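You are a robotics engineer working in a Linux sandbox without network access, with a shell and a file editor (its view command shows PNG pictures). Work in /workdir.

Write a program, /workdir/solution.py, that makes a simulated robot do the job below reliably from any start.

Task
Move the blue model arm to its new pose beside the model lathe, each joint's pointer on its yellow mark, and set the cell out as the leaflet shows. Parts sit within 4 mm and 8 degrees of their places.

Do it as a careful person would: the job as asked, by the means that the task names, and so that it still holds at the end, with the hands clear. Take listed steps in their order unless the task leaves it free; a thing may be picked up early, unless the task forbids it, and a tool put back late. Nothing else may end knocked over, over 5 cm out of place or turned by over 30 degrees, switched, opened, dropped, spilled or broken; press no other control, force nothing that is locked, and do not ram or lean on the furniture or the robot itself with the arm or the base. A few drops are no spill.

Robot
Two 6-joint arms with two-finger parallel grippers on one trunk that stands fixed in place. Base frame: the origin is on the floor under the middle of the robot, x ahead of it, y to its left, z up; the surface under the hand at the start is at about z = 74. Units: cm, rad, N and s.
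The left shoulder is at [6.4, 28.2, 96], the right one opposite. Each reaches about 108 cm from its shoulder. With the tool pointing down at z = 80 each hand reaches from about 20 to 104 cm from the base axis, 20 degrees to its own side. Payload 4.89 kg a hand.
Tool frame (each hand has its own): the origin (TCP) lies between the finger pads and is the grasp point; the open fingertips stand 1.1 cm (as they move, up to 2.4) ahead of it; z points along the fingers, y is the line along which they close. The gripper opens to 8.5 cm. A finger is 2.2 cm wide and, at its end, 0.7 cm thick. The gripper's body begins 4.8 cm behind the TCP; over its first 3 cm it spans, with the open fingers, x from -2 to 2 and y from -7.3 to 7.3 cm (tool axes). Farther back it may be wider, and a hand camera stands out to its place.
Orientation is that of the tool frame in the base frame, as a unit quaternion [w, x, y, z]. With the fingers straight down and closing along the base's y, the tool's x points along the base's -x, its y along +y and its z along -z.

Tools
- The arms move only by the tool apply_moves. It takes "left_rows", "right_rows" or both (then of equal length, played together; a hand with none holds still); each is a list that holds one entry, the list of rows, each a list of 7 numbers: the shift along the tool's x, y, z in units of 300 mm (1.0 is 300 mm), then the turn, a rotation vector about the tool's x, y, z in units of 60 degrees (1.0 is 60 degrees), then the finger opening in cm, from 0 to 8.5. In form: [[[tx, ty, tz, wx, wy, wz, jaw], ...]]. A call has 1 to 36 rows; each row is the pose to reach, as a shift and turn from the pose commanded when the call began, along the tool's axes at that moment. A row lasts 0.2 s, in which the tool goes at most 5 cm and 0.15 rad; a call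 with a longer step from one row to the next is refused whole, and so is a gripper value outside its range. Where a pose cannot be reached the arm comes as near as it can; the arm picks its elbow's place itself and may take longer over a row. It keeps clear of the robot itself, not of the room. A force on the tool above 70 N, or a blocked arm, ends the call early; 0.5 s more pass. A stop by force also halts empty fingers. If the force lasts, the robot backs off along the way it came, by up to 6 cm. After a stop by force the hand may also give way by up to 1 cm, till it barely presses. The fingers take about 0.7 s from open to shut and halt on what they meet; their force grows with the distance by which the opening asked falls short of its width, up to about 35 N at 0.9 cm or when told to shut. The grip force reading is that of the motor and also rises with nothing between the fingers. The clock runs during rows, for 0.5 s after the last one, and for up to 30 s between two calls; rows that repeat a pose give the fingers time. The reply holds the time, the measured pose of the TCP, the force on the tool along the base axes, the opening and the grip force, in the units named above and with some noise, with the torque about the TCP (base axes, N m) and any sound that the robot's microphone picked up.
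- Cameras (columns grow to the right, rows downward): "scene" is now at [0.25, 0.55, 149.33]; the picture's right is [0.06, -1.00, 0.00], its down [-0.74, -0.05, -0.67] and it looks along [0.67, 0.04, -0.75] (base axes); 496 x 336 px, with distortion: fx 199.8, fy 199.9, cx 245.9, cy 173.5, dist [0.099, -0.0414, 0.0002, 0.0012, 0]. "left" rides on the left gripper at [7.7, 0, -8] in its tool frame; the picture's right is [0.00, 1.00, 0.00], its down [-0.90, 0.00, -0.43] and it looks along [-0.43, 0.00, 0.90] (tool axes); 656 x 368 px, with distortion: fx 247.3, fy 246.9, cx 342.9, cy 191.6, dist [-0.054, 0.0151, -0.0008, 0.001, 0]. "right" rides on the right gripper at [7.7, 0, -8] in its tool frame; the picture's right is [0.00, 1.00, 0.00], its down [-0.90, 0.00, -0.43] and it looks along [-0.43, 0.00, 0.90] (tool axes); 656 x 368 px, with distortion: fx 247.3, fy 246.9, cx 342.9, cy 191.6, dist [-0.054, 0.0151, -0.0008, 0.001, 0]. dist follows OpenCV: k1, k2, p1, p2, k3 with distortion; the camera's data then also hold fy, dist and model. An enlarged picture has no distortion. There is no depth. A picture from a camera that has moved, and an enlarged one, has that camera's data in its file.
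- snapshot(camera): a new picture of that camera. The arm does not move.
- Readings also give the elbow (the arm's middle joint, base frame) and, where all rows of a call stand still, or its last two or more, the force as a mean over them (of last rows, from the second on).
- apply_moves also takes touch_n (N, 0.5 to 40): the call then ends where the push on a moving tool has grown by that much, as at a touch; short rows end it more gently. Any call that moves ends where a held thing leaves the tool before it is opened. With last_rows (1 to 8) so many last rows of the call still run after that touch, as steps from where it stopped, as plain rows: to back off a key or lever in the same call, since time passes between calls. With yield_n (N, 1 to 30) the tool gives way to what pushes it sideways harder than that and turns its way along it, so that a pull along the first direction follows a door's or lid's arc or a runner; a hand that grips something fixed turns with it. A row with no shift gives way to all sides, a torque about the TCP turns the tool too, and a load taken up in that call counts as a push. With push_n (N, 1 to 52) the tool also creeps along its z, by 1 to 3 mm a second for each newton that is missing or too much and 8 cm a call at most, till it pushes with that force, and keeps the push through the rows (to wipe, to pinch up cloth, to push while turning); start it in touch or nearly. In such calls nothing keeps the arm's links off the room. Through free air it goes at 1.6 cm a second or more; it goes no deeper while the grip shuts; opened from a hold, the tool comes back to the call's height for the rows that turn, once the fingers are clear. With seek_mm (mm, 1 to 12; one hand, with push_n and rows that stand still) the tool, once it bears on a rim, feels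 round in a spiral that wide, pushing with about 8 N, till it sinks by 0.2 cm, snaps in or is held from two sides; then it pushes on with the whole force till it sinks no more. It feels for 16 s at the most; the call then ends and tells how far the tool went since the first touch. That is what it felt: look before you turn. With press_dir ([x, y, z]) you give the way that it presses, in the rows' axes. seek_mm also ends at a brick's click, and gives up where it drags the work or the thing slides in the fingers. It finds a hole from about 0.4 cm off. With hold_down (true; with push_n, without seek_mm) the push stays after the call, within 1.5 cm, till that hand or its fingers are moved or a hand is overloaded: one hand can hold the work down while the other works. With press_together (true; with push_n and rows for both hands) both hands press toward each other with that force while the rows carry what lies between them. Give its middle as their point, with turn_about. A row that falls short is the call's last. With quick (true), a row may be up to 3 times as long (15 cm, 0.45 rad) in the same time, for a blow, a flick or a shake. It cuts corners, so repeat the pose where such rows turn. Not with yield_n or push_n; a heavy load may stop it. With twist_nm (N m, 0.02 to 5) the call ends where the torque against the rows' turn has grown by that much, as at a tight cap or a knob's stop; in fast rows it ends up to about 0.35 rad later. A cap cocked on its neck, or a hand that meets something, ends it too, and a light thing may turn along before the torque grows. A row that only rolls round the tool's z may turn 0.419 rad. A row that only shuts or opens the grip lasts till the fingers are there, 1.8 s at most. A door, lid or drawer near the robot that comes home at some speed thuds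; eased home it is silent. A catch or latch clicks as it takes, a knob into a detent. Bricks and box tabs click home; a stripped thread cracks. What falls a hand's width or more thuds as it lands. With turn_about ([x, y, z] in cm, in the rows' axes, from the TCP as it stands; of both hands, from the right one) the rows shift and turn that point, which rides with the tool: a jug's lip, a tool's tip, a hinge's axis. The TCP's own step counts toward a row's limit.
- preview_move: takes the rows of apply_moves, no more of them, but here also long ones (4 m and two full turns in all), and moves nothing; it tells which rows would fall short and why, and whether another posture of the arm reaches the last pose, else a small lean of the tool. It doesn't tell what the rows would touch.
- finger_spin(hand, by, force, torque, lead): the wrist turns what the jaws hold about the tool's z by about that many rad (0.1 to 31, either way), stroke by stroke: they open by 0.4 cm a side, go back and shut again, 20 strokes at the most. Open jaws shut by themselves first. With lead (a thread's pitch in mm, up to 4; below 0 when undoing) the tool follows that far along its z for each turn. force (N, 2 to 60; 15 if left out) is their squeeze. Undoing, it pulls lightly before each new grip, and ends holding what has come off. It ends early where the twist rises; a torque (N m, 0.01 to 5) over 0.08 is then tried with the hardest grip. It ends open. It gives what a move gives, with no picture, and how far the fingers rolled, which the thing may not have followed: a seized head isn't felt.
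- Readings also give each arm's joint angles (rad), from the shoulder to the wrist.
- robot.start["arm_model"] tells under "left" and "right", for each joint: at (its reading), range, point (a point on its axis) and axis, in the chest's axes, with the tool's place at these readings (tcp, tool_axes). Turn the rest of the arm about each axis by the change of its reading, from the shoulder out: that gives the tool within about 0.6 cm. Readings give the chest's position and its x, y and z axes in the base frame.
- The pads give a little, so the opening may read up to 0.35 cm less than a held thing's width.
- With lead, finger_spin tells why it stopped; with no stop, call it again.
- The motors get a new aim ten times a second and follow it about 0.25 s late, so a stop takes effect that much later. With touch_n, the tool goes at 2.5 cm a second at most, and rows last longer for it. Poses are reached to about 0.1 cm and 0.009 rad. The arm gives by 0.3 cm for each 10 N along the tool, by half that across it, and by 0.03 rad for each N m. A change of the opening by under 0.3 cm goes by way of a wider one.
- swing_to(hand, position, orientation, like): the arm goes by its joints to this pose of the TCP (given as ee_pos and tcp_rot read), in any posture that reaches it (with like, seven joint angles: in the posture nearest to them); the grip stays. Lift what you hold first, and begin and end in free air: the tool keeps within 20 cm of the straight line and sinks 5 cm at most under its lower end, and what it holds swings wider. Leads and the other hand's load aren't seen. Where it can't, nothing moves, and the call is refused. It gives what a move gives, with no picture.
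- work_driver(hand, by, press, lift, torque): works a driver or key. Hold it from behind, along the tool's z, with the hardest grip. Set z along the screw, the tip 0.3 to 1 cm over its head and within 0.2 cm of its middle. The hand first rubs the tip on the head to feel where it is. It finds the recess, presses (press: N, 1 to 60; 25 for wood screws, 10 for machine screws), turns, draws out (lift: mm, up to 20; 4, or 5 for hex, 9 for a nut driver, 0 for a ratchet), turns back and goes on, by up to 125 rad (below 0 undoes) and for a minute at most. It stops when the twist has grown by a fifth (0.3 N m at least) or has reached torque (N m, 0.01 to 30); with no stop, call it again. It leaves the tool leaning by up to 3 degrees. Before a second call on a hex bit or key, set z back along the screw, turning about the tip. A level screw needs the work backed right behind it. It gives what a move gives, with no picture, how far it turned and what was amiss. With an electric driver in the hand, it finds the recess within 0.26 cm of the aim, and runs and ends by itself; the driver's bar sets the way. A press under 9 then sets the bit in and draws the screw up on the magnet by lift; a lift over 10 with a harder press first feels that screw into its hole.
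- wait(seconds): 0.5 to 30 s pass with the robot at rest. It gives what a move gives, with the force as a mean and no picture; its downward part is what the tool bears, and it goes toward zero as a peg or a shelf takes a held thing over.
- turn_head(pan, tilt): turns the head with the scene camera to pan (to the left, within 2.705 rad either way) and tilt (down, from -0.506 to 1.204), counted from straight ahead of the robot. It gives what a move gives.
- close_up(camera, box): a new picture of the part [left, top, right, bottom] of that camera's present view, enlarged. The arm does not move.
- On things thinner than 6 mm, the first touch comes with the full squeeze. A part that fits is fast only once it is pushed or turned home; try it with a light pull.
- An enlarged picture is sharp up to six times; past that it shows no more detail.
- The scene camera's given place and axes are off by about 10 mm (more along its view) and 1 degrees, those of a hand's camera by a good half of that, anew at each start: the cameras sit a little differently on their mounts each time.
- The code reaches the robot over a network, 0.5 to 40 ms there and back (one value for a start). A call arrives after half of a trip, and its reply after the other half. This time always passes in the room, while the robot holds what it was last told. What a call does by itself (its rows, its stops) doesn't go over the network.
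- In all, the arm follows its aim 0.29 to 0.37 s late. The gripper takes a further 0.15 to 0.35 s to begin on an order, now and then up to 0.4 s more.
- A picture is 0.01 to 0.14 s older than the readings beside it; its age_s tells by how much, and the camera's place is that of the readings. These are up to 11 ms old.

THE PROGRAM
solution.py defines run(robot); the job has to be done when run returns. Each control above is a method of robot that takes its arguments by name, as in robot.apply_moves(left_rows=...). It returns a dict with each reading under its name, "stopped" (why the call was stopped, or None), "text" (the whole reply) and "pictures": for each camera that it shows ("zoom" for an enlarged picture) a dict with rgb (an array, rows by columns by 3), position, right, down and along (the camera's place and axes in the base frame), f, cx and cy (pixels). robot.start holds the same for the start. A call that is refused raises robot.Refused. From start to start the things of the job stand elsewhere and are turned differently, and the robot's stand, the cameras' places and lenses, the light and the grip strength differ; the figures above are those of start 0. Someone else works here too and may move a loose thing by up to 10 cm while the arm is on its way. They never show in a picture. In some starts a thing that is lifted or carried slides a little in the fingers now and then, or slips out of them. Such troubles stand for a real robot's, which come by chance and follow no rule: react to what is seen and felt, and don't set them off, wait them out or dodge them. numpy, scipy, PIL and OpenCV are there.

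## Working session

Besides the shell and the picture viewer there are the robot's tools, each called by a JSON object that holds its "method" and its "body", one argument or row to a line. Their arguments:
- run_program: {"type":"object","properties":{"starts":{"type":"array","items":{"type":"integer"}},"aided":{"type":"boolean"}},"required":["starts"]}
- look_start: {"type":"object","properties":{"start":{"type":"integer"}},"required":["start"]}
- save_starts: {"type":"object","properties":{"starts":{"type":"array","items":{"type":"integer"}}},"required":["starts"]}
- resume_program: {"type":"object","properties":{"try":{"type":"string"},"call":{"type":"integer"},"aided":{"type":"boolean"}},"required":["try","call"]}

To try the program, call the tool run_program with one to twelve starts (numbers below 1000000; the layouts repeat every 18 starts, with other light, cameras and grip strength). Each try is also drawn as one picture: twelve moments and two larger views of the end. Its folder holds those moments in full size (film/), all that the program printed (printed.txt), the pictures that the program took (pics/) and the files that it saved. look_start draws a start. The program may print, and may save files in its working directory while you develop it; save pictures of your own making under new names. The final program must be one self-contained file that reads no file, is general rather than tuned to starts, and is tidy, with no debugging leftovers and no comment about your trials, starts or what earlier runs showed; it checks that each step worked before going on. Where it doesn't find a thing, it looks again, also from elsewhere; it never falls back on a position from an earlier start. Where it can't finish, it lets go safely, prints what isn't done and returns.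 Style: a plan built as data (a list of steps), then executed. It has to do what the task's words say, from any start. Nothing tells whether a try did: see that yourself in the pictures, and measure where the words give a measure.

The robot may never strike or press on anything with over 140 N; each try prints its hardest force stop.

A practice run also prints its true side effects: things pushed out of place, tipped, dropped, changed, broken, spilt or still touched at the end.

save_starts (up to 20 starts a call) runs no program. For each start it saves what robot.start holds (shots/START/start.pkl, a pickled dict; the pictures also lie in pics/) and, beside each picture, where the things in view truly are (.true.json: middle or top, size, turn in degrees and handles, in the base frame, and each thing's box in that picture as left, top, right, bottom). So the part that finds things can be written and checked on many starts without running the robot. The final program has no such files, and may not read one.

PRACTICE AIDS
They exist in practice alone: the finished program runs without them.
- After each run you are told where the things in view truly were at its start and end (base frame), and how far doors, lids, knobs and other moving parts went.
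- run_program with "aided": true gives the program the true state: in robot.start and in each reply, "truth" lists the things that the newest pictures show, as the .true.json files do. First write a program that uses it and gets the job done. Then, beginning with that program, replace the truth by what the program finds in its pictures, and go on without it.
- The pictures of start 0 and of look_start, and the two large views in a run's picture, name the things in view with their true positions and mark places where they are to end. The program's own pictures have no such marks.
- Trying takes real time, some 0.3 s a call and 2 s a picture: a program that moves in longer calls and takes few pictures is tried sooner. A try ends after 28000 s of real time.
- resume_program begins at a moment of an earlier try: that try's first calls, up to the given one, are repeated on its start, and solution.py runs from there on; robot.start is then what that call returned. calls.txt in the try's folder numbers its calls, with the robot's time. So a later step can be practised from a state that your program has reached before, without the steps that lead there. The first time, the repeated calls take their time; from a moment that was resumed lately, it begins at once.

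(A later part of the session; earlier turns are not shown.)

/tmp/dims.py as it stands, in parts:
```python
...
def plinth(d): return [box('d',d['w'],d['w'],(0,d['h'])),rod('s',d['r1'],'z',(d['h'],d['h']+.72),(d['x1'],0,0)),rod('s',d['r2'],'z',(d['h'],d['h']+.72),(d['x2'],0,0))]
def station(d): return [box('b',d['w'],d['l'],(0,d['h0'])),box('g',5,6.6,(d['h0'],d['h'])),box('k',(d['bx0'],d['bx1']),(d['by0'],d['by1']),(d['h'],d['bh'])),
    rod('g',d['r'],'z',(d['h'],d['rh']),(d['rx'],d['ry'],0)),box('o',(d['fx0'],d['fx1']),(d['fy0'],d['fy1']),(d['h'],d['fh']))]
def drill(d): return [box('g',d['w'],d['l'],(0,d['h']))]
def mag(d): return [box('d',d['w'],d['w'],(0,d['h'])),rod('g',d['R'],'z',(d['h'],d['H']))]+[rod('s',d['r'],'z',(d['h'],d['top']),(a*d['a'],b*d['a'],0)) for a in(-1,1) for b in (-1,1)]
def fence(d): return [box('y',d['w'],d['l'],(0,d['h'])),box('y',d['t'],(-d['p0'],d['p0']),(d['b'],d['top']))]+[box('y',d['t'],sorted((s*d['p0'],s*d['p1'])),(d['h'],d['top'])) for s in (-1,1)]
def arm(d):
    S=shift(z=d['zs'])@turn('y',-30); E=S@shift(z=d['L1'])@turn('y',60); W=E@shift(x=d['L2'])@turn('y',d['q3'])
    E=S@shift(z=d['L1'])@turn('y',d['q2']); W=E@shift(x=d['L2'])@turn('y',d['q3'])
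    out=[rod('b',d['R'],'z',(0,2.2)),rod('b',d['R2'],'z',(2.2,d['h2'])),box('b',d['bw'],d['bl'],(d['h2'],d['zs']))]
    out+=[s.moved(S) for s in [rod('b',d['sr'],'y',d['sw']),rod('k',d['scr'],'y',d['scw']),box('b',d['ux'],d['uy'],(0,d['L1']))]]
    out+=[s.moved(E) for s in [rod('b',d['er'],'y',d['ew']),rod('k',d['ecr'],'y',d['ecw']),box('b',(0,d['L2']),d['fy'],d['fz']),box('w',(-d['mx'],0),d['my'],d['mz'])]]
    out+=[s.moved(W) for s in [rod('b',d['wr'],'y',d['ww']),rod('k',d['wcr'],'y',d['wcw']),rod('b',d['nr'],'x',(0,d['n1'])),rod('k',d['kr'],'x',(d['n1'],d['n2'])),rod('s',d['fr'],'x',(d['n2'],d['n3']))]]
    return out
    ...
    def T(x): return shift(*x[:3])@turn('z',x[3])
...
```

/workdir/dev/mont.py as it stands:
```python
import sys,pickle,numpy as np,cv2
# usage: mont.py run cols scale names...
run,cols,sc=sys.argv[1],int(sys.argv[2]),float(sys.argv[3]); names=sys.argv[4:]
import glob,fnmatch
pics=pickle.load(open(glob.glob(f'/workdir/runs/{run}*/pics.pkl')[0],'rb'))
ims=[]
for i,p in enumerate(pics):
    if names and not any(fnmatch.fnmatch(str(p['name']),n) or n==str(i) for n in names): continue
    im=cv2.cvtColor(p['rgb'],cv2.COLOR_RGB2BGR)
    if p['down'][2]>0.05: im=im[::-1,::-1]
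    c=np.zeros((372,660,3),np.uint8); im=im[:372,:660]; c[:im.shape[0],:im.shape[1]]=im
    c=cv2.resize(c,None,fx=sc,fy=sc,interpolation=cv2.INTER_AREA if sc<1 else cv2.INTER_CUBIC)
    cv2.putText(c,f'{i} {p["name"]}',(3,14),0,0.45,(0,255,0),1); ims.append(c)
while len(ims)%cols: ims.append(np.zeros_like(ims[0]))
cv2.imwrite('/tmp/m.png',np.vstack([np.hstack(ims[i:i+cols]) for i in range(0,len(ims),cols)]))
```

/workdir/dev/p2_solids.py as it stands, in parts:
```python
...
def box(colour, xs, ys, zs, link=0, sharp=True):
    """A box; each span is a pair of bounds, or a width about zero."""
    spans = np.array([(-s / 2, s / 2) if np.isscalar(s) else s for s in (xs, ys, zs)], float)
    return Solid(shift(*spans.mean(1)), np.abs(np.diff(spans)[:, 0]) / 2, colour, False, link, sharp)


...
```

View /tmp/m.png

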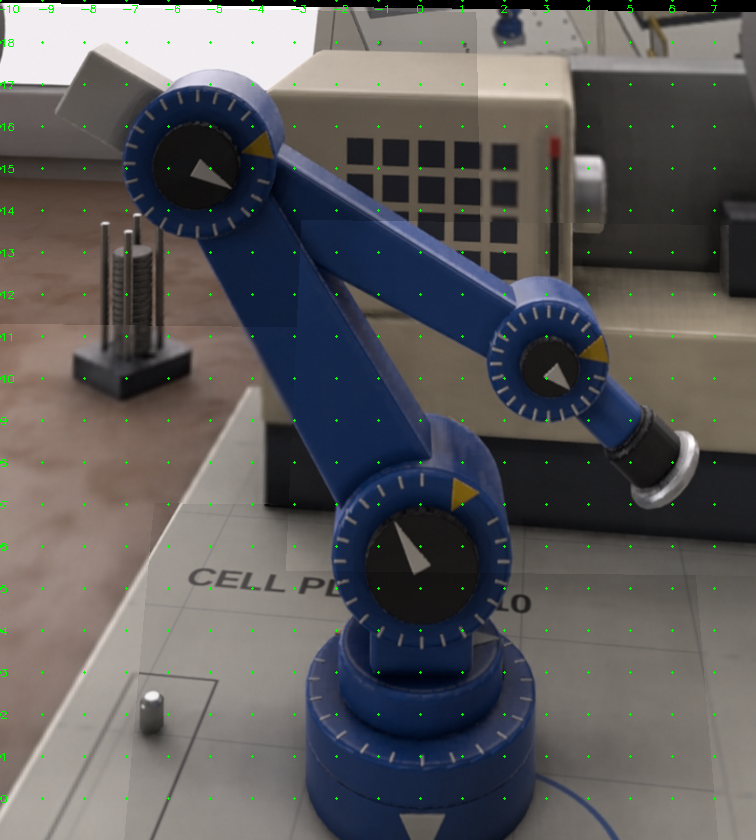

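```bash
cd /workdir
cat > dev/p3_models.py <<'EOF'


# ------------------------------------------------------------------ the things of the cell

BOARD = box("board", 44, 30, (-1.2, 0))
PEG_HEIGHT = 1.1
JOINTS = ("turret", "shoulder", "elbow", "wrist")


def arm_links(angles):
    """The poses of the model arm's five links in the frame of its base."""
    turret = turn("z", angles[0])
    upper = turret @ shift(z=6.0) @ turn("y", angles[1])
    fore = upper @ shift(z=10.5) @ turn("y", angles[2])
    hand = fore @ shift(x=9.5) @ turn("y", angles[3])
    return np.array([np.eye(4), turret, upper, fore, hand])
EOF
cat > dev/x2lib.py <<'EOF'
import pickle,time
LOG=open('log.txt','w')
def log(*a): print(*a,file=LOG,flush=True)
def tool_down(yaw): return turn('z',yaw)@np.diag([-1.,1,-1,1])
def reading(r,h):
    w,x,y,z=r[h+'_tcp_rot']; T=shift(*r[h+'_ee_pos']); T[:3,:3]=Rotation.from_quat([x,y,z,w]).as_matrix(); return T
CAM=shift(7.7,0,-8); CAM[:3,:3]=np.array([[0,1,0],[-0.9021,0,-0.4315],[-0.4315,0,0.9021]]).T
class H:
    def __init__(s,robot,side): s.r=robot; s.side=side; s.last=robot.start; s.jaw=robot.start[side+'_finger_gap']; s.jaw=min(s.jaw,8.5)
    @property
    def pose(s): return reading(s.last,s.side)
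    def send(s,poses,jaw=None,**kw):
        if jaw is not None: s.jaw=jaw
        base=s.pose
        for i in range(0,len(poses),36):
            ch=poses[i:i+36]; rows=[[*map(float,step_of(inverse(base)@p)/[30,30,30,60,60,60]),s.jaw] for p in ch]
            s.last=s.r.apply_moves(**{s.side+'_rows':[rows]},**kw); base=ch[-1]
            if s.last['stopped']: log('  stopped',s.last['stopped']); break
        return s.last
    def go(s,*way,speed=3.5,spin=7.5,rest=3,jaw=None,**kw):
        a=s.pose; out=[]
        for b in way:
            d=step_of(inverse(a)@b); n=int(np.ceil(max(norm(d[:3])/speed,norm(d[3:])/spin)*1.5))+1
            for t in np.arange(1,n+1)/n: out.append(a@nudge(d*t*t*(3-2*t)))
            a=b
        return s.send(out+[a]*rest,jaw,**kw)
    def grip(s,j): return s.send([s.pose]*6,j)
    def rep(s,tag,goal=None):
        r=s.last;h=s.side
        log(tag,r['clock'],r[h+'_ee_pos'],'' if goal is None else np.round(step_of(inverse(goal)@s.pose),2).tolist(),'F',r[h+'_force'],'M',r[h+'_moment'],'gap',r[h+'_finger_gap'],r[h+'_grasp_force'],[l for l in r['text'].split('\n') if not l.startswith(('left_','right_','clock','chest','head'))])
    def wait(s,t=1): s.last=s.r.wait(seconds=t)
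PICS=[]
def zoom(robot,cam,box,name):
    r=robot.close_up(camera=cam,box=box); p=dict(r['pictures']['zoom']); p['name']=name; p['hand']=cam; PICS.append(p); pickle.dump(PICS,open('pics.pkl','wb'))
    if r.get('truth'): log('   truth',[(t['name'][6:],t['centre'],t.get('yaw'),t.get('tilt')) if 'yaw' in t else (t['name'][6:],t['now']) for t in r['truth'] if any(k in t['name'] for k in ('arm','plinth','wrist','turret'))])
EOF
cat > dev/x2.py <<'EOF'
def run(robot):
    L,R=H(robot,'left'),H(robot,'right')
    B=shift(64.12,5.06,75.2)@turn('z',-90)
    P=shift(51.61,-24.99,74)@turn('z',115.74); G=shift(z=2.5)@tool_down(180); D=B@shift(7.5,-8.5)
    L.go(shift(50,40,108)@tool_down(0))
    g=shift(z=22)@P@G; R.go(g,jaw=7.5); R.rep('above',g); R.wait(.5); R.rep('w',g); R.wait(1); R.rep('w',g)
    R.go(P@G); R.rep('at',P@G); R.grip(0); R.rep('grip',P@G)
    R.go(shift(z=6)@P@G); R.wait(); R.rep('lift'); zoom(robot,'right',[0,0,656,368],'plinth_held')
    g=shift(z=6)@D@G; R.go(shift(z=6)@shift(*(D@G)[:3,3])@tool_down(0),g,shift(z=1.6)@D@G); R.wait(); R.rep('over',D@G); zoom(robot,'right',[0,0,656,368],'plinth_over')
    R.go(shift(z=-.4)@D@G,speed=.3,rest=0,touch_n=6); R.rep('in',D@G); R.wait(); R.rep('w',D@G)
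    R.grip(7.5); R.go(shift(z=25)@D@G,shift(50,-35,108)@tool_down(0)); zoom(robot,'scene',[180,125,304,209],'placed')
    A=shift(58.85,17.54,75.2)@turn('z',-82.5); lk=arm_links([0,-30,60,15])
    G=shift(*(lk[2]@shift(z=5.2))[:3,3])@turn('y',22)@tool_down(180)
    L.go(shift(z=8)@A@G@shift(z=-8),A@G@shift(z=-8),jaw=4.5); zoom(robot,'left',[0,0,656,368],'arm_pre')
    L.go(A@G,speed=1.5); L.rep('at',A@G); L.grip(0); L.rep('grip',A@G); 
    L.go(shift(z=6)@A@G,speed=1.5); L.wait(2); L.rep('lift'); zoom(robot,'left',[0,0,656,368],'arm_held'); zoom(robot,'scene',[170,115,274,185],'held')
    D2=D@shift(z=2.2)
    L.go(shift(z=3.8)@D2@G,shift(z=1.6)@D2@G); L.wait(); L.rep('over',D2@G); zoom(robot,'scene',[210,135,314,205],'over')
    L.go(shift(z=-.4)@D2@G,speed=.3,rest=0,touch_n=6); L.rep('in',D2@G); L.wait(); L.rep('w',D2@G)
    L.grip(4.5); L.go(D2@G@shift(z=-9),shift(z=8)@D2@G@shift(z=-9),shift(50,40,108)@tool_down(0)); zoom(robot,'scene',[210,135,314,205],'placed')
EOF
cat dev/p1_geometry.py dev/p2_solids.py dev/p3_models.py dev/x2lib.py dev/x2.py > solution.py
```

```text
(no output)
```

{"method": "run_program", "body": {
  "starts": [0],
  "aided": true
}}

```text
start 0: the program ran to its end; ended at 80 s after 34 calls; force stops 0; side effects: none; picture: runs/005_start0/film.png
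truly, at the start (base frame, cm): model plinth middle [51.5, -25.1, 75.6], turned 116.0 degrees; model station middle [55.7, -38.9, 77.9], turned -74.0 degrees; model drilling machine middle [65.9, -25.5, 82.2], turned 112.0 degrees; model magazine middle [81.8, 33.2, 77.5], turned 146.0 degrees; model fence middle [59.6, 35.9, 79.0], turned -88.0 degrees; model fence middle [66.1, 45.2, 79.0], turned -111.0 degrees; blue model arm middle [58.7, 17.3, 76.3], turned -83.0 degrees; model forearm middle [58.6, 18.5, 87.9], turned to 60.0 degrees (shut -75.0, open 60.0); model upper arm middle [58.3, 20.6, 86.9], turned to -30.0 degrees (shut -60.0, open 75.0); model wrist middle [59.3, 12.8, 84.0], turned to 15.0 degrees (shut -90.0, open 90.0); model turret middle [58.7, 17.3, 80.3], turned to 0.0 degrees (shut -165.0, open 165.0)
truly, at the end (base frame, cm): model plinth middle [55.5, -2.5, 76.8], turned -90.0 degrees; model station middle [55.7, -38.9, 77.9], turned -74.0 degrees; model drilling machine middle [65.9, -25.5, 82.2], turned 112.0 degrees; model magazine middle [81.8, 33.2, 77.5], turned 146.0 degrees; model fence middle [59.6, 35.9, 79.0], turned -88.0 degrees; model fence middle [66.1, 45.2, 79.0], turned -111.0 degrees; blue model arm middle [55.5, -2.5, 78.5], turned -90.0 degrees; model wrist middle [55.4, -7.0, 86.2], turned to 15.2 degrees (shut -90.0, open 90.0); model forearm middle [55.5, -1.2, 90.1], turned to 60.0 degrees (shut -75.0, open 60.0); model upper arm middle [55.5, 0.9, 89.0], turned to -30.7 degrees (shut -60.0, open 75.0); model turret middle [55.5, -2.5, 82.5], turned to -0.3 degrees (shut -165.0, open 165.0)
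truly, parts that move: model forearm turns from -75 (shut) to 60 (open) degrees: 60 at the start, 60 to 60 on the way, 60 at the end; model upper arm turns from -60 (shut) to 75 (open) degrees: -30 at the start, -30.7 to -30 on the way, -30.7 at the end; model wrist turns from -90 (shut) to 90 (open) degrees: 15 at the start, 15 to 15.2 on the way, 15.2 at the end; model turret turns from -165 (shut) to 165 (open) degrees: 0 at the start, -0.4 to 0 on the way, -0.3 at the end
```

```bash
cd /workdir; d=$(ls -d runs/*|tail -1); echo $d; cut -c1-260 $d/log.txt; python3 dev/mont.py 005 4 0.6
```

```text
runs/005_start0
above 7.0 [51.58, -24.94, 98.41] [0.06, -0.01, 0.09, 0.02, 0.26, -0.09] F [0.3, 0.2, 0.0] M [-0.05, -0.01, 0.03] gap 7.54 0.1 ["right joints allow a turn about the tool's z of: [1.745, -4.189]"]
w 8.0 [51.58, -24.94, 98.41] [0.06, -0.01, 0.09, 0.02, 0.26, -0.09] F [0.5, 0.0, -0.5] M [0.01, 0.01, -0.01] gap 7.54 0.1 []
w 9.6 [51.58, -24.94, 98.41] [0.06, -0.01, 0.09, 0.02, 0.26, -0.09] F [0.0, -0.9, 0.2] M [-0.05, 0.0, -0.03] gap 7.54 0.0 []
at 13.0 [51.65, -25.12, 76.67] [-0.13, -0.02, -0.17, -0.09, -0.35, -0.09] F [-0.4, -0.4, -0.8] M [-0.01, 0.02, 0.01] gap 7.54 0.1 ["right joints allow a turn about the tool's z of: [1.745, -4.189]"]
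grip 15.5 [51.65, -25.12, 76.68] [-0.13, -0.02, -0.18, -0.02, -0.26, -0.09] F [-0.2, 0.0, 0.7] M [0.07, 0.03, 0.0] gap 5.63 34.8 ["right joints allow a turn about the tool's z of: [1.745, -4.189]"]
lift 19.1 [51.7, -25.02, 82.3]  F [0.8, -0.2, -2.1] M [0.04, -0.01, 0.0] gap 5.63 35.1 []
   truth [('plinth', [51.7, -24.9, 81.3], 116.0, 0), ('odel arm', [58.7, 17.3, 76.3], -83.0, 0), ('upper arm', -30.0), ('forearm', 60.0), ('turret', 0.0), ('wrist', 15.0)]
over 29.8 [55.66, -2.47, 79.56] [0.03, -0.04, -1.86, -0.24, -0.08, 0.16] F [0.0, -0.5, -2.1] M [-0.02, -0.01, 0.01] gap 5.63 34.7 []
   truth [('plinth', [55.6, -2.6, 78.5], -90.0, 0), ('odel arm', [58.7, 17.3, 76.3], -83.0, 0), ('wrist', 15.0), ('turret', 0.0), ('forearm', 60.0), ('upper arm', -30.0)]
  stopped stopped in row 8 (right hand): the force on the tool changed by as much as was asked; the commanded pose now lies on the row's line, as far along as the tool got
in 32.0 [55.59, -2.38, 78.48] [-0.06, 0.03, -0.78, -0.24, -0.08, 0.16] F [-1.5, 0.2, 0.1] M [-0.01, -0.03, 0.0] gap 5.63 34.7 ["right joints allow a turn about the tool's z of: [4.014, -1.92]", "stopped in row 8 (right hand): the force on the tool changed by a
w 33.5 [55.6, -2.38, 78.5] [-0.06, 0.02, -0.8, 0.08, -0.08, 0.16] F [-0.8, 0.4, 0.5] M [0.0, -0.01, 0.02] gap 5.63 34.2 []
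   truth [('plinth', [55.5, -2.5, 76.8], -90.0, 0), ('odel arm', [58.7, 17.3, 76.3], -83.0, 0), ('upper arm', -30.0), ('forearm', 60.0), ('turret', 0.0), ('wrist', 15.0)]
   truth [('plinth', [55.5, -2.5, 76.8], -90.0, 0), ('odel arm', [58.7, 17.3, 76.3], -83.0, 0), ('forearm', 60.0), ('upper arm', -30.0), ('wrist', 15.0), ('turret', 0.0)]
at 53.1 [58.41, 20.09, 85.45] [0.11, 0.1, 0.23, 0.16, -0.06, 0.11] F [0.3, 0.5, 0.3] M [0.04, -0.02, -0.01] gap 4.55 0.0 ["left joints allow a turn about the tool's z of: [5.061, -0.873]"]
grip 55.6 [58.42, 20.1, 85.45] [0.1, 0.09, 0.23, 0.08, 0.02, 0.13] F [0.7, 0.7, 0.1] M [0.02, 0.03, 0.02] gap 2.1 34.6 ["left joints allow a turn about the tool's z of: [5.061, -0.873]"]
lift 61.0 [58.47, 20.17, 91.63]  F [0.0, -0.2, -4.5] M [0.14, 0.04, 0.01] gap 2.1 34.7 []
   truth [('plinth', [55.5, -2.5, 76.8], -90.0, 0), ('odel arm', [58.8, 17.5, 82.5], -83.0, 0), ('upper arm', -30.0), ('forearm', 60.0), ('turret', -0.3), ('wrist', 15.1)]
   truth [('plinth', [55.5, -2.5, 76.8], -90.0, 0), ('odel arm', [58.8, 17.5, 82.5], -83.0, 0), ('upper arm', -30.0), ('forearm', 60.0), ('turret', -0.3), ('wrist', 15.1)]
over 66.2 [55.74, 0.22, 89.74] [-0.74, -0.12, -1.68, 0.06, 0.24, -0.09] F [-0.9, -0.5, -4.8] M [0.11, -0.02, -0.02] gap 2.1 34.9 []
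   truth [('plinth', [55.5, -2.5, 76.8], -90.0, 0), ('odel arm', [55.7, -2.6, 80.6], -90.0, 0), ('upper arm', -30.0), ('forearm', 60.0), ('turret', -0.2), ('wrist', 15.1)]
  stopped stopped in row 9 (left hand): the force on the tool changed by as much as was asked; the commanded pose now lies on the row's line, as far along as the tool got
in 68.5 [55.65, 0.04, 88.74] [-0.2, -0.03, -0.82, -0.02, 0.32, -0.08] F [-0.6, -0.9, -1.7] M [0.01, 0.02, 0.02] gap 2.1 34.5 ["left joints allow a turn about the tool's z of: [5.236, -0.698]", "stopped in row 9 (left hand): the force on the tool changed by as 
w 70.0 [55.65, 0.05, 88.74] [-0.21, -0.03, -0.82, -0.02, 0.16, -0.08] F [0.3, -0.7, -3.1] M [0.02, 0.02, -0.02] gap 2.1 35.0 []
   truth [('plinth', [55.5, -2.5, 76.8], -90.0, 0), ('odel arm', [55.5, -2.5, 78.5], -90.0, 0), ('wrist', 15.2), ('forearm', 60.0), ('upper arm', -30.7), ('turret', -0.3)]
```

View /tmp/m.png

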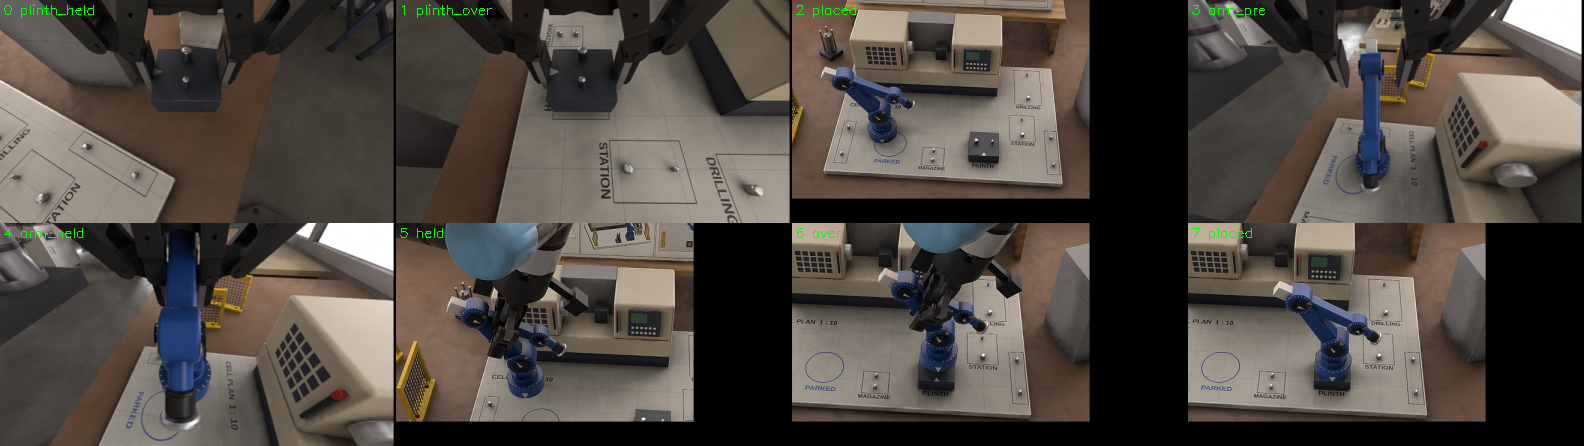

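```bash
cd /workdir
tail -3 runs/005_start0/calls.txt | cut -c1-150; cat > dev/x2.py <<'EOF'
def run(robot):
    L,R=H(robot,'left'),H(robot,'right')
    B=shift(64.12,5.06,75.2)@turn('z',-90); A=B@shift(7.5,-8.5,2.2)
    def see(n): zoom(robot,'scene',[210,125,314,195],n)
    def arc(G,link,q0,q1,n,extra=0):
        out=[]
        for t in np.arange(1,n+1)/n:
            q=np.array(q0)+(np.array(q1)-q0)*t; out.append(A@arm_links(q)[link]@G@turn('y',extra*t))
        return out
    def exact(h,g):
        for i in range(3):
            h.go(g,speed=1); h.rep('  exact',g)
    q0=[0,-30.7,60,15]; G=shift(6.4,0,0.9)@turn('y',-22)@tool_down(180); g=A@arm_links(q0)[3]@G
    R.go(g@shift(z=-14),jaw=4.0); R.go(g,speed=1.5); exact(R,g); R.grip(0); R.rep('grip',g); see('grip')
    qs=[q0,[0,-15,52,15],[0,0,45,15],[0,15,37,15],[0,30,30,15],[0,30,15,15]]
    for a,b in zip(qs,qs[1:]):
        way=arc(G,3,a,b,10); R.send(way+way[-1:]*2); R.rep(str(b),way[-1]); see(str(b))
    R.grip(4); R.go(R.pose@shift(z=-8)); see('free')
    q0=[0,30,15,15]; G=shift(3.7,0,0)@turn('y',-30)@tool_down(180)@shift(z=-1.2); g=A@arm_links(q0)[4]@G
    R.go(g@shift(z=-8)); R.go(g,speed=1.5); R.go(g); R.grip(1.3); R.rep('grip',g); see('wgrip')
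    for a,b in [(15,-5),(-5,-25),(-25,-45)]:
        way=[A@arm_links([0,30,15,w])[4]@shift(3.7,0,0)@turn('y',-30+(15-w)/2)@tool_down(180)@shift(z=-1.2) for w in np.linspace(a,b,7)[1:]]
        R.send(way+way[-1:]*2); R.rep(str(b),way[-1]); see(str(b))
    R.grip(4); R.go(R.pose@shift(z=-12)); see('free')
    q0=[0,30,15,-45]; G=shift(5.5,0,0.9)@turn('y',-30)@tool_down(180); g=A@arm_links(q0)[3]@G
    R.go(g@shift(z=-8)); R.go(g,speed=1.5); R.go(g); R.grip(0); R.rep('grip',g)
    for a in range(0,120,30):
        way=arc(G,3,[a,30,15,-45],[a+30,30,15,-45],10); R.send(way+way[-1:]*2); R.rep(str(a+30),way[-1]); see(str(a+30))
    R.grip(4); R.go(R.pose@shift(z=-12)); R.go(shift(50,-35,108)@tool_down(0)); see('end')
EOF
cat dev/p1_geometry.py dev/p2_solids.py dev/p3_models.py dev/x2lib.py dev/x2.py > solution.py
```

```text
32 72.5 s apply_moves
33 79.8 s apply_moves
34 79.8 s close_up
```

{"method": "resume_program", "body": {
  "try": "005_start0",
  "call": 34,
  "aided": true
}}

```text
start 0: the program ran to its end; ended at 174 s after 51 calls; force stops 1, the hardest at 82 N; side effects: none; picture: runs/006_start0/film.png
truly, at the start (base frame, cm): model plinth middle [51.5, -25.1, 75.6], turned 116.0 degrees; model station middle [55.7, -38.9, 77.9], turned -74.0 degrees; model drilling machine middle [65.9, -25.5, 82.2], turned 112.0 degrees; model magazine middle [81.8, 33.2, 77.5], turned 146.0 degrees; model fence middle [59.6, 35.9, 79.0], turned -88.0 degrees; model fence middle [66.1, 45.2, 79.0], turned -111.0 degrees; blue model arm middle [58.7, 17.3, 76.3], turned -83.0 degrees; model forearm middle [58.6, 18.5, 87.9], turned to 60.0 degrees (shut -75.0, open 60.0); model upper arm middle [58.3, 20.6, 86.9], turned to -30.0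 degrees (shut -60.0, open 75.0); model wrist middle [59.3, 12.8, 84.0], turned to 15.0 degrees (shut -90.0, open 90.0); model turret middle [58.7, 17.3, 80.3], turned to 0.0 degrees (shut -165.0, open 165.0)
truly, at the end (base frame, cm): model plinth middle [57.0, -1.1, 77.4], turned -73.0 degrees; model station middle [55.7, -38.9, 77.9], turned -74.0 degrees; model drilling machine middle [65.9, -25.5, 82.2], turned 112.0 degrees; model magazine middle [81.8, 33.2, 77.5], turned 146.0 degrees; model fence middle [59.6, 35.9, 79.0], turned -88.0 degrees; model fence middle [66.1, 45.2, 79.0], turned -111.0 degrees; blue model arm middle [56.9, -0.7, 79.0], turned -73.0 degrees; model forearm middle [63.9, -2.9, 89.4], turned to 21.9 degrees (shut -75.0, open 60.0); model upper arm middle [59.7, -0.5, 89.5], turned to 36.6 degrees (shut -60.0, open 75.0); model wrist middle [66.3, -5.3, 83.6], turned to 37.8 degrees (shut -90.0, open 90.0); model turret middle [56.6, 0.1, 82.9], turned to 44.4 degrees (shut -165.0, open 165.0)
truly, parts that move: model forearm turns from -75 (shut) to 60 (open) degrees: 60 at the start, 10 to 60 on the way, 21.9 at the end; model upper arm turns from -60 (shut) to 75 (open) degrees: -30 at the start, -30.4 to 38.3 on the way, 36.6 at the end; model wrist turns from -90 (shut) to 90 (open) degrees: 15 at the start, 14.6 to 37.8 on the way, 37.8 at the end; model turret turns from -165 (shut) to 165 (open) degrees: 0 at the start, -0.8 to 46 on the way, 44.4 at the end
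```

```bash
cd /workdir; d=$(ls -d runs/*|tail -1); echo $d; sed -E 's/\["(left|right) joints[^"]*"\]//; s/\(.plinth., //; s/odel arm//; s/upper arm/sh/; s/forearm/el/' $d/log.txt | tr -d "'(),"| cut -c1-170; python3 dev/mont.py 006 5 0.5
```

```text
runs/006_start0
  exact 90.9 [55.67 -3.18 90.04] [0.08 -0.05 0.03 0.18 0.01 0.31] F [-0.1 0.1 0.5] M [0.0 0.0 0.01] gap 4.05 0.0 
  exact 92.6 [55.66 -3.06 90.03] [-0.03 -0.04 0.06 0.15 0.0 -0.25] F [-0.3 0.3 -0.1] M [0.03 0.0 0.02] gap 4.05 0.0 
  exact 94.3 [55.51 -3.04 90.1] [-0.06 0.11 -0.01 -0.15 0.01 0.17] F [-0.1 0.1 0.5] M [-0.05 0.0 -0.04] gap 4.09 0.0 
grip 96.8 [55.5 -3.04 90.09] [-0.06 0.12 -0.0 -0.16 0.0 0.09] F [0.5 -0.2 0.0] M [-0.03 -0.04 -0.02] gap 1.6 34.8 
   truth [[55.5 -2.5 76.9] -90.0 0  [55.5 -2.5 78.5] -90.0 0 el 60.0 sh -29.1 wrist 15.1 turret 0.1]
[0 -15 52 15] 99.8 [55.69 -5.26 90.41] [-0.11 -0.07 0.03 -0.48 0.05 0.06] F [-2.2 2.0 1.3] M [0.04 0.15 0.05] gap 1.6 34.7 
   truth [[55.5 -2.6 77.0] -90.0 4  [55.5 -2.8 78.9] -90.0 9 el 58.3 sh -28.3 wrist 15.1 turret 0.4]
[0 0 45 15] 103.0 [55.61 -7.64 90.21] [-0.04 0.01 -0.2 0.19 -0.26 -0.29] F [-0.9 1.7 3.6] M [0.17 0.13 0.02] gap 1.6 34.5 
   truth [[55.6 -3.1 77.5] -90.0 15  [55.6 -3.5 79.1] -90.0 15 el 57.7 sh -26.3 wrist 15.1 turret 0.1]
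[0 15 37 15] 106.1 [55.72 -10.03 89.36] [0.04 -0.1 -0.38 0.06 -0.41 -0.1] F [-3.3 -1.0 14.1] M [0.32 0.17 0.08] gap 1.6 34.9 ["right joints allow a turn about the tools z
   truth [[55.6 -3.6 77.9] -89.0 26  [55.6 -4.3 79.4] -89.0 26 el 60.0 sh -26.1 wrist 15.1 turret -0.1]
[0 30 30 15] 109.2 [55.57 -11.45 86.91] [0.13 0.05 0.52 0.26 0.72 0.25] F [1.4 1.1 0.1] M [0.01 -0.02 0.02] gap 1.6 35.1 ["right joints allow a turn about the tools z of:
   truth [[55.5 -2.7 77.3] -90.0 9  [55.5 -3.0 78.9] -89.0 9 el 41.3 sh 24.3 wrist 15.1 turret -0.2]
[0 30 15 15] 112.3 [55.59 -12.84 88.52] [0.02 0.03 0.08 0.06 -0.1 -0.1] F [-0.3 -0.4 -1.4] M [-0.02 0.03 0.04] gap 1.6 34.9 ["right joints allow a turn about the tools z 
   truth [[55.5 -4.1 77.4] -90.0 11  [55.5 -4.5 79.1] -89.0 10 el 36.3 sh 14.2 wrist 15.0 turret 0.2]
   truth [[55.4 -4.2 77.4] -90.0 12  [55.4 -4.6 79.0] -90.0 12 el 36.2 sh 15.3 wrist 15.0 turret 0.1]
grip 126.6 [55.63 -16.87 83.63] [0.0 -0.01 -0.02 -0.18 -0.25 -0.37] F [0.4 -0.6 -0.3] M [-0.01 -0.03 -0.01] gap 1.83 16.9 
   truth [[55.4 -4.2 77.4] -90.0 12  [55.4 -4.6 79.0] -90.0 12 wrist 15.0 el 36.2 sh 15.3 turret 0.7]
-5 129.0 [55.56 -17.7 84.59] [0.02 0.06 -0.08 0.28 0.05 0.2] F [1.3 -1.4 0.5] M [0.06 0.05 -0.1] gap 1.83 17.0 ["right joints allow a turn about the tools z of: [4.538 -1
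   truth [[55.4 -4.2 77.4] -90.0 11  [55.4 -4.6 79.0] -90.0 11 wrist 15.0 el 30.6 sh 15.0 turret 0.4]
-25 131.3 [55.54 -18.16 85.65] [0.07 0.08 0.03 -0.17 0.1 -0.07] F [0.3 -0.7 0.4] M [0.03 0.04 -0.01] gap 1.83 16.5 
   truth [[55.4 -4.2 77.4] -91.0 10  [55.4 -4.5 79.0] -90.0 10 wrist 15.1 el 26.2 sh 14.8 turret 0.4]
-45 133.6 [55.8 -18.05 87.0] [-0.06 -0.18 -0.02 0.16 0.16 -0.16] F [0.4 -1.2 0.3] M [0.04 0.04 -0.01] gap 1.83 17.0 
   truth [[55.5 -4.2 77.5] -90.0 7  [55.5 -4.4 79.1] -89.0 7 wrist 15.1 el 23.0 sh 14.7 turret 0.5]
   truth [[55.4 -4.3 77.4] -90.0 11  [55.5 -4.7 79.0] -89.0 11 el 24.1 sh 13.2 wrist 14.6 turret -0.3]
grip 148.4 [55.76 -12.27 89.26] [0.05 -0.14 -0.03 -0.01 -0.61 -0.08] F [0.0 -2.0 3.3] M [0.17 -0.01 0.03] gap 1.53 34.9 
30 151.5 [60.61 -10.98 89.44] [0.06 -0.05 -0.22 -0.44 -0.17 -0.29] F [-1.5 -4.7 7.1] M [0.09 0.34 0.22] gap 1.53 35.2 ["right joints allow a turn about the tools z of: [4
   truth [[56.4 -4.2 77.5] -78.0 10  [56.6 -4.5 79.1] -78.0 10 el 23.4 sh 14.8 wrist 14.9 turret 18.1]
60 154.6 [64.07 -7.62 89.48] [0.07 0.26 -0.27 -0.65 -0.29 0.01] F [-0.3 -5.7 12.1] M [-0.03 0.73 0.31] gap 1.53 35.4 ["right joints allow a turn about the tools z of: [5.
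   truth [[56.8 -3.8 77.7] -73.0 10  [57.1 -4.0 79.3] -73.0 10 el 22.5 sh 15.7 wrist 15.0 turret 43.2]
90 157.7 [65.01 -4.24 88.54] [-0.19 1.8 0.78 -2.09 -2.28 5.25] F [-12.5 -57.9 3.6] M [-1.23 1.34 -2.22] gap 2.35 34.7 ["right joints allow a turn about the tools z of: [5
   truth [[56.4 -2.5 77.7] -68.0 9  [56.5 -2.3 79.3] -68.0 9 el 10.0 sh 38.3 wrist 16.8 turret 46.0]
  stopped stopped in row 2 right hand: the force on the tool passed its limit at 82 N the readings are from after the stop; the commanded pose is now the measured one
120 158.6 [64.47 -2.18 88.8] [-1.8 4.2 0.94 7.37 -1.21 30.03] F [-17.1 -6.6 4.5] M [-0.17 -0.07 -0.88] gap 2.48 31.1 ["right joints allow a turn about the tools z of: [5.
   truth [[56.4 -0.2 77.4] -50.0 5  [56.3 -0.1 79.1] -50.0 5 el 16.3 sh 33.8 wrist 37.8 turret 30.0]
   truth [[57.0 -1.1 77.4] -73.0 12  [56.9 -0.7 79.0] -73.0 12 el 21.9 sh 36.6 wrist 37.8 turret 44.4]
```

```bash
cd /workdir
cat > dev/x2.py <<'EOF'
def run(robot):
    L,R=H(robot,'left'),H(robot,'right')
    B=shift(64.12,5.06,75.2)@turn('z',-90); A=B@shift(7.5,-8.5,2.2)
    def see(n): zoom(robot,'scene',[210,125,314,195],n)
    def arc(G,link,q0,q1,n,extra=0):
        out=[]
        for t in np.arange(1,n+1)/n:
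            q=np.array(q0)+(np.array(q1)-q0)*t; out.append(A@arm_links(q)[link]@G@turn('y',extra*t))
        return out
    g=A@shift(0,-0.9,2.1)@turn('x',50)@tool_down(90)
    L.go(g@shift(z=-12),jaw=8.0); L.go(g,speed=1.5); L.go(g); L.rep('hold',g); L.grip(0); L.rep('held',g); see('held')
    q0=[0,-30.4,60,15]; G=shift(6.4,0,0.9)@turn('y',-22)@tool_down(180); g=A@arm_links(q0)[3]@G
    R.go(g@shift(z=-14),jaw=4.0); R.go(g,speed=1.5); R.go(g); R.grip(0); R.rep('grip',g)
    qs=[q0,[0,0,45,15],[0,30,30,15],[0,30,15,15]]
    for a,b in zip(qs,qs[1:]):
        way=arc(G,3,a,b,14); R.send(way+way[-1:]*2); R.rep(str(b),way[-1]); see(str(b))
    R.grip(4); R.go(R.pose@shift(z=-8)); see('free')
    q0=[0,30,15,15]; G=shift(3.5,0,0)@turn('y',-10)@tool_down(180)@shift(z=-1.0); g=A@arm_links(q0)[4]@G
    R.go(g@shift(z=-8)); R.go(g,speed=1.5); R.go(g); R.grip(0); R.rep('grip',g); see('wgrip')
    for a,b in [(15,-15),(-15,-45)]:
        way=arc(G,4,[0,30,15,a],[0,30,15,b],10)
        R.send(way+way[-1:]*2); R.rep(str(b),way[-1]); see(str(b))
    R.grip(4); R.go(R.pose@shift(z=-12)); see('free')
    q0=[0,30,15,-45]; G=shift(5.5,0,0.9)@turn('y',-30)@tool_down(180); g=A@arm_links(q0)[3]@G
    R.go(g@shift(z=-8)); R.go(g,speed=1.5); R.go(g); R.grip(0); R.rep('grip',g)
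    for a in range(0,120,60):
        way=arc(G,3,[a,30,15,-45],[a+60,30,15,-45],20); R.send(way+way[-1:]*2); R.rep(str(a+60),way[-1]); see(str(a+60))
    R.grip(4); R.go(R.pose@shift(z=-12)); R.go(shift(50,-35,108)@tool_down(0))
    L.wait(); L.rep('held'); L.grip(8); L.go(L.pose@shift(z=-12)); L.go(shift(50,35,108)@tool_down(0)); see('end')
EOF
cat dev/p1_geometry.py dev/p2_solids.py dev/p3_models.py dev/x2lib.py dev/x2.py > solution.py
```

```text
(no output)
```

{"method": "resume_program", "body": {
  "try": "005_start0",
  "call": 34,
  "aided": true
}}

```text
start 0: the program ran to its end; ended at 186 s after 46 calls; force stops 0; side effects: model drill broken; picture: runs/007_start0/film.png
truly, at the start (base frame, cm): model plinth middle [51.5, -25.1, 75.6], turned 116.0 degrees; model station middle [55.7, -38.9, 77.9], turned -74.0 degrees; model drilling machine middle [65.9, -25.5, 82.2], turned 112.0 degrees; model magazine middle [81.8, 33.2, 77.5], turned 146.0 degrees; model fence middle [59.6, 35.9, 79.0], turned -88.0 degrees; model fence middle [66.1, 45.2, 79.0], turned -111.0 degrees; blue model arm middle [58.7, 17.3, 76.3], turned -83.0 degrees; model forearm middle [58.6, 18.5, 87.9], turned to 60.0 degrees (shut -75.0, open 60.0); model upper arm middle [58.3, 20.6, 86.9], turned to -30.0 degrees (shut -60.0, open 75.0); model wrist middle [59.3, 12.8, 84.0], turned to 15.0 degrees (shut -90.0, open 90.0); model turret middle [58.7, 17.3, 80.3], turned to 0.0 degrees (shut -165.0, open 165.0)
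truly, at the end (base frame, cm): model plinth middle [55.5, -2.5, 76.8], turned -90.0 degrees; model station middle [55.7, -38.9, 77.9], turned -74.0 degrees; model drilling machine middle [-770.0, 150.1, -5991.8], turned 111.0 degrees; model magazine middle [81.8, 33.2, 77.5], turned 146.0 degrees; model fence middle [59.6, 35.9, 79.0], turned -88.0 degrees; model fence middle [66.1, 45.2, 79.0], turned -111.0 degrees; blue model arm middle [55.5, -2.4, 78.5], turned -90.0 degrees; model forearm middle [62.9, 0.4, 88.6], turned to 25.4 degrees (shut -75.0, open 60.0); model upper arm middle [58.5, -1.3, 89.1], turned to 29.9 degrees (shut -60.0, open 75.0); model wrist middle [66.1, 1.7, 82.6], turned to 15.1 degrees (shut -90.0, open 90.0); model turret middle [55.5, -2.4, 82.5], turned to 111.2 degrees (shut -165.0, open 165.0); model leaflet middle [95.9, 5.0, 98.3], turned -90.0 degrees
truly, parts that move: model forearm turns from -75 (shut) to 60 (open) degrees: 60 at the start, 12.8 to 60 on the way, 25.4 at the end; model upper arm turns from -60 (shut) to 75 (open) degrees: -30 at the start, -30 to 31.5 on the way, 29.9 at the end; model wrist turns from -90 (shut) to 90 (open) degrees: 15 at the start, 15 to 15.2 on the way, 15.1 at the end; model turret turns from -165 (shut) to 165 (open) degrees: 0 at the start, 0 to 111.2 on the way, 111.2 at the end
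```

```bash
cd /workdir; d=$(ls -d runs/*|tail -1); echo $d; sed -E 's/\["(left|right) joints[^"]*"\]?//; s/\(.plinth., //; s/odel arm//; s/upper arm/sh/; s/forearm/el/' $d/log.txt | tr -d "'(),"| cut -c1-170; python3 dev/mont.py 007 4 0.5
```

```text
runs/007_start0
hold 91.1 [54.77 -2.41 79.45] [0.01 0.03 0.07 0.26 -0.05 -0.25] F [-0.2 0.5 0.7] M [0.0 0.0 -0.06] gap 7.99 0.0 
held 93.6 [54.77 -2.43 79.46] [-0.0 0.01 0.06 0.21 -0.05 -0.35] F [0.3 0.3 1.0] M [0.02 0.11 0.0] gap 5.61 34.6 
   truth [[55.5 -2.5 76.8] -90.0 0  [55.5 -2.4 78.5] -90.0 0 turret 0.4 wrist 15.1 sh -29.2 el 60.0]
grip 107.2 [55.53 -3.18 90.04] [0.05 0.09 0.03 0.0 -0.02 -0.0] F [-1.5 0.3 0.0] M [0.01 -0.02 0.03] gap 1.58 34.6 
[0 0 45 15] 111.1 [55.72 -7.69 89.92] [0.12 -0.1 0.05 -0.57 -0.1 0.03] F [-4.6 1.2 -0.3] M [-0.04 0.32 0.25] gap 1.58 34.9  heard: click click click]
   truth [[55.5 -2.5 76.9] -90.0 0  [55.5 -2.5 78.5] -90.0 1 el 45.0 turret 0.7 sh 0.9 wrist 15.1]
[0 30 30 15] 115.0 [55.65 -11.62 87.33] [0.0 -0.03 0.09 0.05 0.21 -0.36] F [-3.6 1.1 -1.5] M [-0.09 0.28 0.34] gap 1.58 34.3  heard: click click click]
   truth [[55.5 -2.5 76.9] -90.0 0  [55.5 -2.5 78.5] -90.0 0 el 30.3 turret 0.9 wrist 15.1 sh 30.1]
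[0 30 15 15] 118.9 [55.69 -12.91 88.46] [0.11 -0.07 0.11 -0.16 -0.0 0.03] F [-1.9 3.2 -2.7] M [-0.21 0.05 0.23] gap 1.58 34.5  heard: click]
   truth [[55.5 -2.5 76.8] -90.0 0  [55.5 -2.5 78.5] -90.0 1 el 15.0 turret 0.7 wrist 15.1 sh 30.5]
   truth [[55.5 -2.5 76.8] -90.0 0  [55.5 -2.5 78.5] -90.0 0 turret 6.5 el 12.8 sh 30.7 wrist 15.1]
grip 134.1 [55.63 -17.02 83.4] [0.05 -0.01 -0.08 -0.19 -0.12 0.18] F [0.3 -0.9 0.6] M [0.03 -0.02 0.03] gap 0.01 28.1 
   truth [[55.5 -2.5 76.8] -90.0 0  [55.5 -2.4 78.5] -90.0 0 turret 5.9 wrist 15.1 el 25.4 sh 30.7]
-15 137.2 [55.56 -17.69 84.96] [-0.08 0.06 0.04 0.23 -0.11 -0.12] F [-0.7 0.6 -0.4] M [0.01 -0.01 -0.02] gap 0.01 27.9 
   truth [[55.5 -2.5 76.8] -90.0 0  [55.5 -2.4 78.5] -90.0 0 turret 5.9 wrist 15.1 el 25.5 sh 30.6]
-45 140.4 [55.64 -17.83 86.9] [0.12 -0.02 -0.12 0.07 0.14 0.09] F [-0.3 0.6 -0.6] M [0.01 0.0 0.0] gap 0.01 27.8 
   truth [[55.5 -2.5 76.8] -90.0 0  [55.5 -2.4 78.5] -90.0 0 turret 5.8 wrist 15.1 el 25.7 sh 30.6]
   truth [[55.5 -2.5 76.8] -90.0 0  [55.5 -2.4 78.5] -90.0 0 turret 5.8 sh 30.6 el 25.8 wrist 15.1]
grip 155.6 [55.63 -12.15 89.18] [-0.05 -0.01 0.08 0.06 -0.03 -0.17] F [-0.6 1.5 0.3] M [-0.03 -0.18 0.02] gap 1.6 34.9 
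60 161.6 [64.1 -7.44 89.09] [0.11 0.09 0.13 -0.24 -0.17 0.1] F [-2.0 -0.2 -0.2] M [-0.18 -0.14 0.08] gap 1.6 34.8  heard: click click click click]
   truth [[55.5 -2.5 76.8] -90.0 0  [55.5 -2.4 78.5] -90.0 0 el 25.2 turret 59.9 sh 31.5 wrist 15.1]
120 165.9 [64.68 1.11 89.41] [-0.19 1.46 -0.12 2.04 0.67 8.95] F [-0.7 -2.6 -5.1] M [0.08 -0.25 0.24] gap 1.6 34.6 [right hand out of reach approached as far as the arm c
   truth [[55.5 -2.5 76.9] -90.0 0  [55.5 -2.4 78.5] -90.0 1 el 25.3 turret 110.9 sh 29.6 wrist 15.1]
held 175.3 [54.8 -2.44 79.47]  F [0.3 -0.3 0.5] M [0.0 -0.11 0.05] gap 5.61 34.6 []
   truth [[55.5 -2.5 76.8] -90.0 0  [55.5 -2.4 78.5] -90.0 0 el 25.4 sh 29.9 wrist 15.1 turret 111.2]
```

```bash
cd /workdir
cat runs/007_start0/calls.txt | tail -48 | awk '{printf "%s %s %s; ",$1,$2,$4}'; ls runs/007_start0/film; python3 dev/mont.py 007 4 0.55 3 4 5 6
```

```text
33 79.8 apply_moves; 34 79.6 close_up; 35 85.3 apply_moves; 36 89.4 apply_moves; 37 91.1 apply_moves; 38 93.6 apply_moves; 39 93.6 close_up; 40 98.7 apply_moves; 41 103.2 apply_moves; 42 104.9 apply_moves; 43 107.2 apply_moves; 44 111.1 apply_moves; 45 111.1 close_up; 46 115.0 apply_moves; 47 115.0 close_up; 48 118.9 apply_moves; 49 118.9 close_up; 50 121.7 apply_moves; 51 124.0 apply_moves; 52 124.0 close_up; 53 126.7 apply_moves; 54 130.0 apply_moves; 55 131.7 apply_moves; 56 134.1 apply_moves; 57 134.2 close_up; 58 137.2 apply_moves; 59 137.3 close_up; 60 140.4 apply_moves; 61 140.4 close_up; 62 142.9 apply_moves; 63 145.6 apply_moves; 64 145.6 close_up; 65 148.3 apply_moves; 66 151.4 apply_moves; 67 153.1 apply_moves; 68 155.6 apply_moves; 69 161.6 apply_moves; 70 161.6 close_up; 71 165.9 apply_moves; 72 165.9 close_up; 73 170.0 apply_moves; 74 172.7 apply_moves; 75 173.8 apply_moves; 76 175.3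 wait; 77 177.5 apply_moves; 78 180.2 apply_moves; 79 185.5 apply_moves; 80 185.5 close_up; 00_80s.png
01_85s.png
02_99s.png
03_105s.png
04_111s.png
05_119s.png
06_134s.png
07_143s.png
08_151s.png
09_162s.png
10_186s.png
11_186s.png
```

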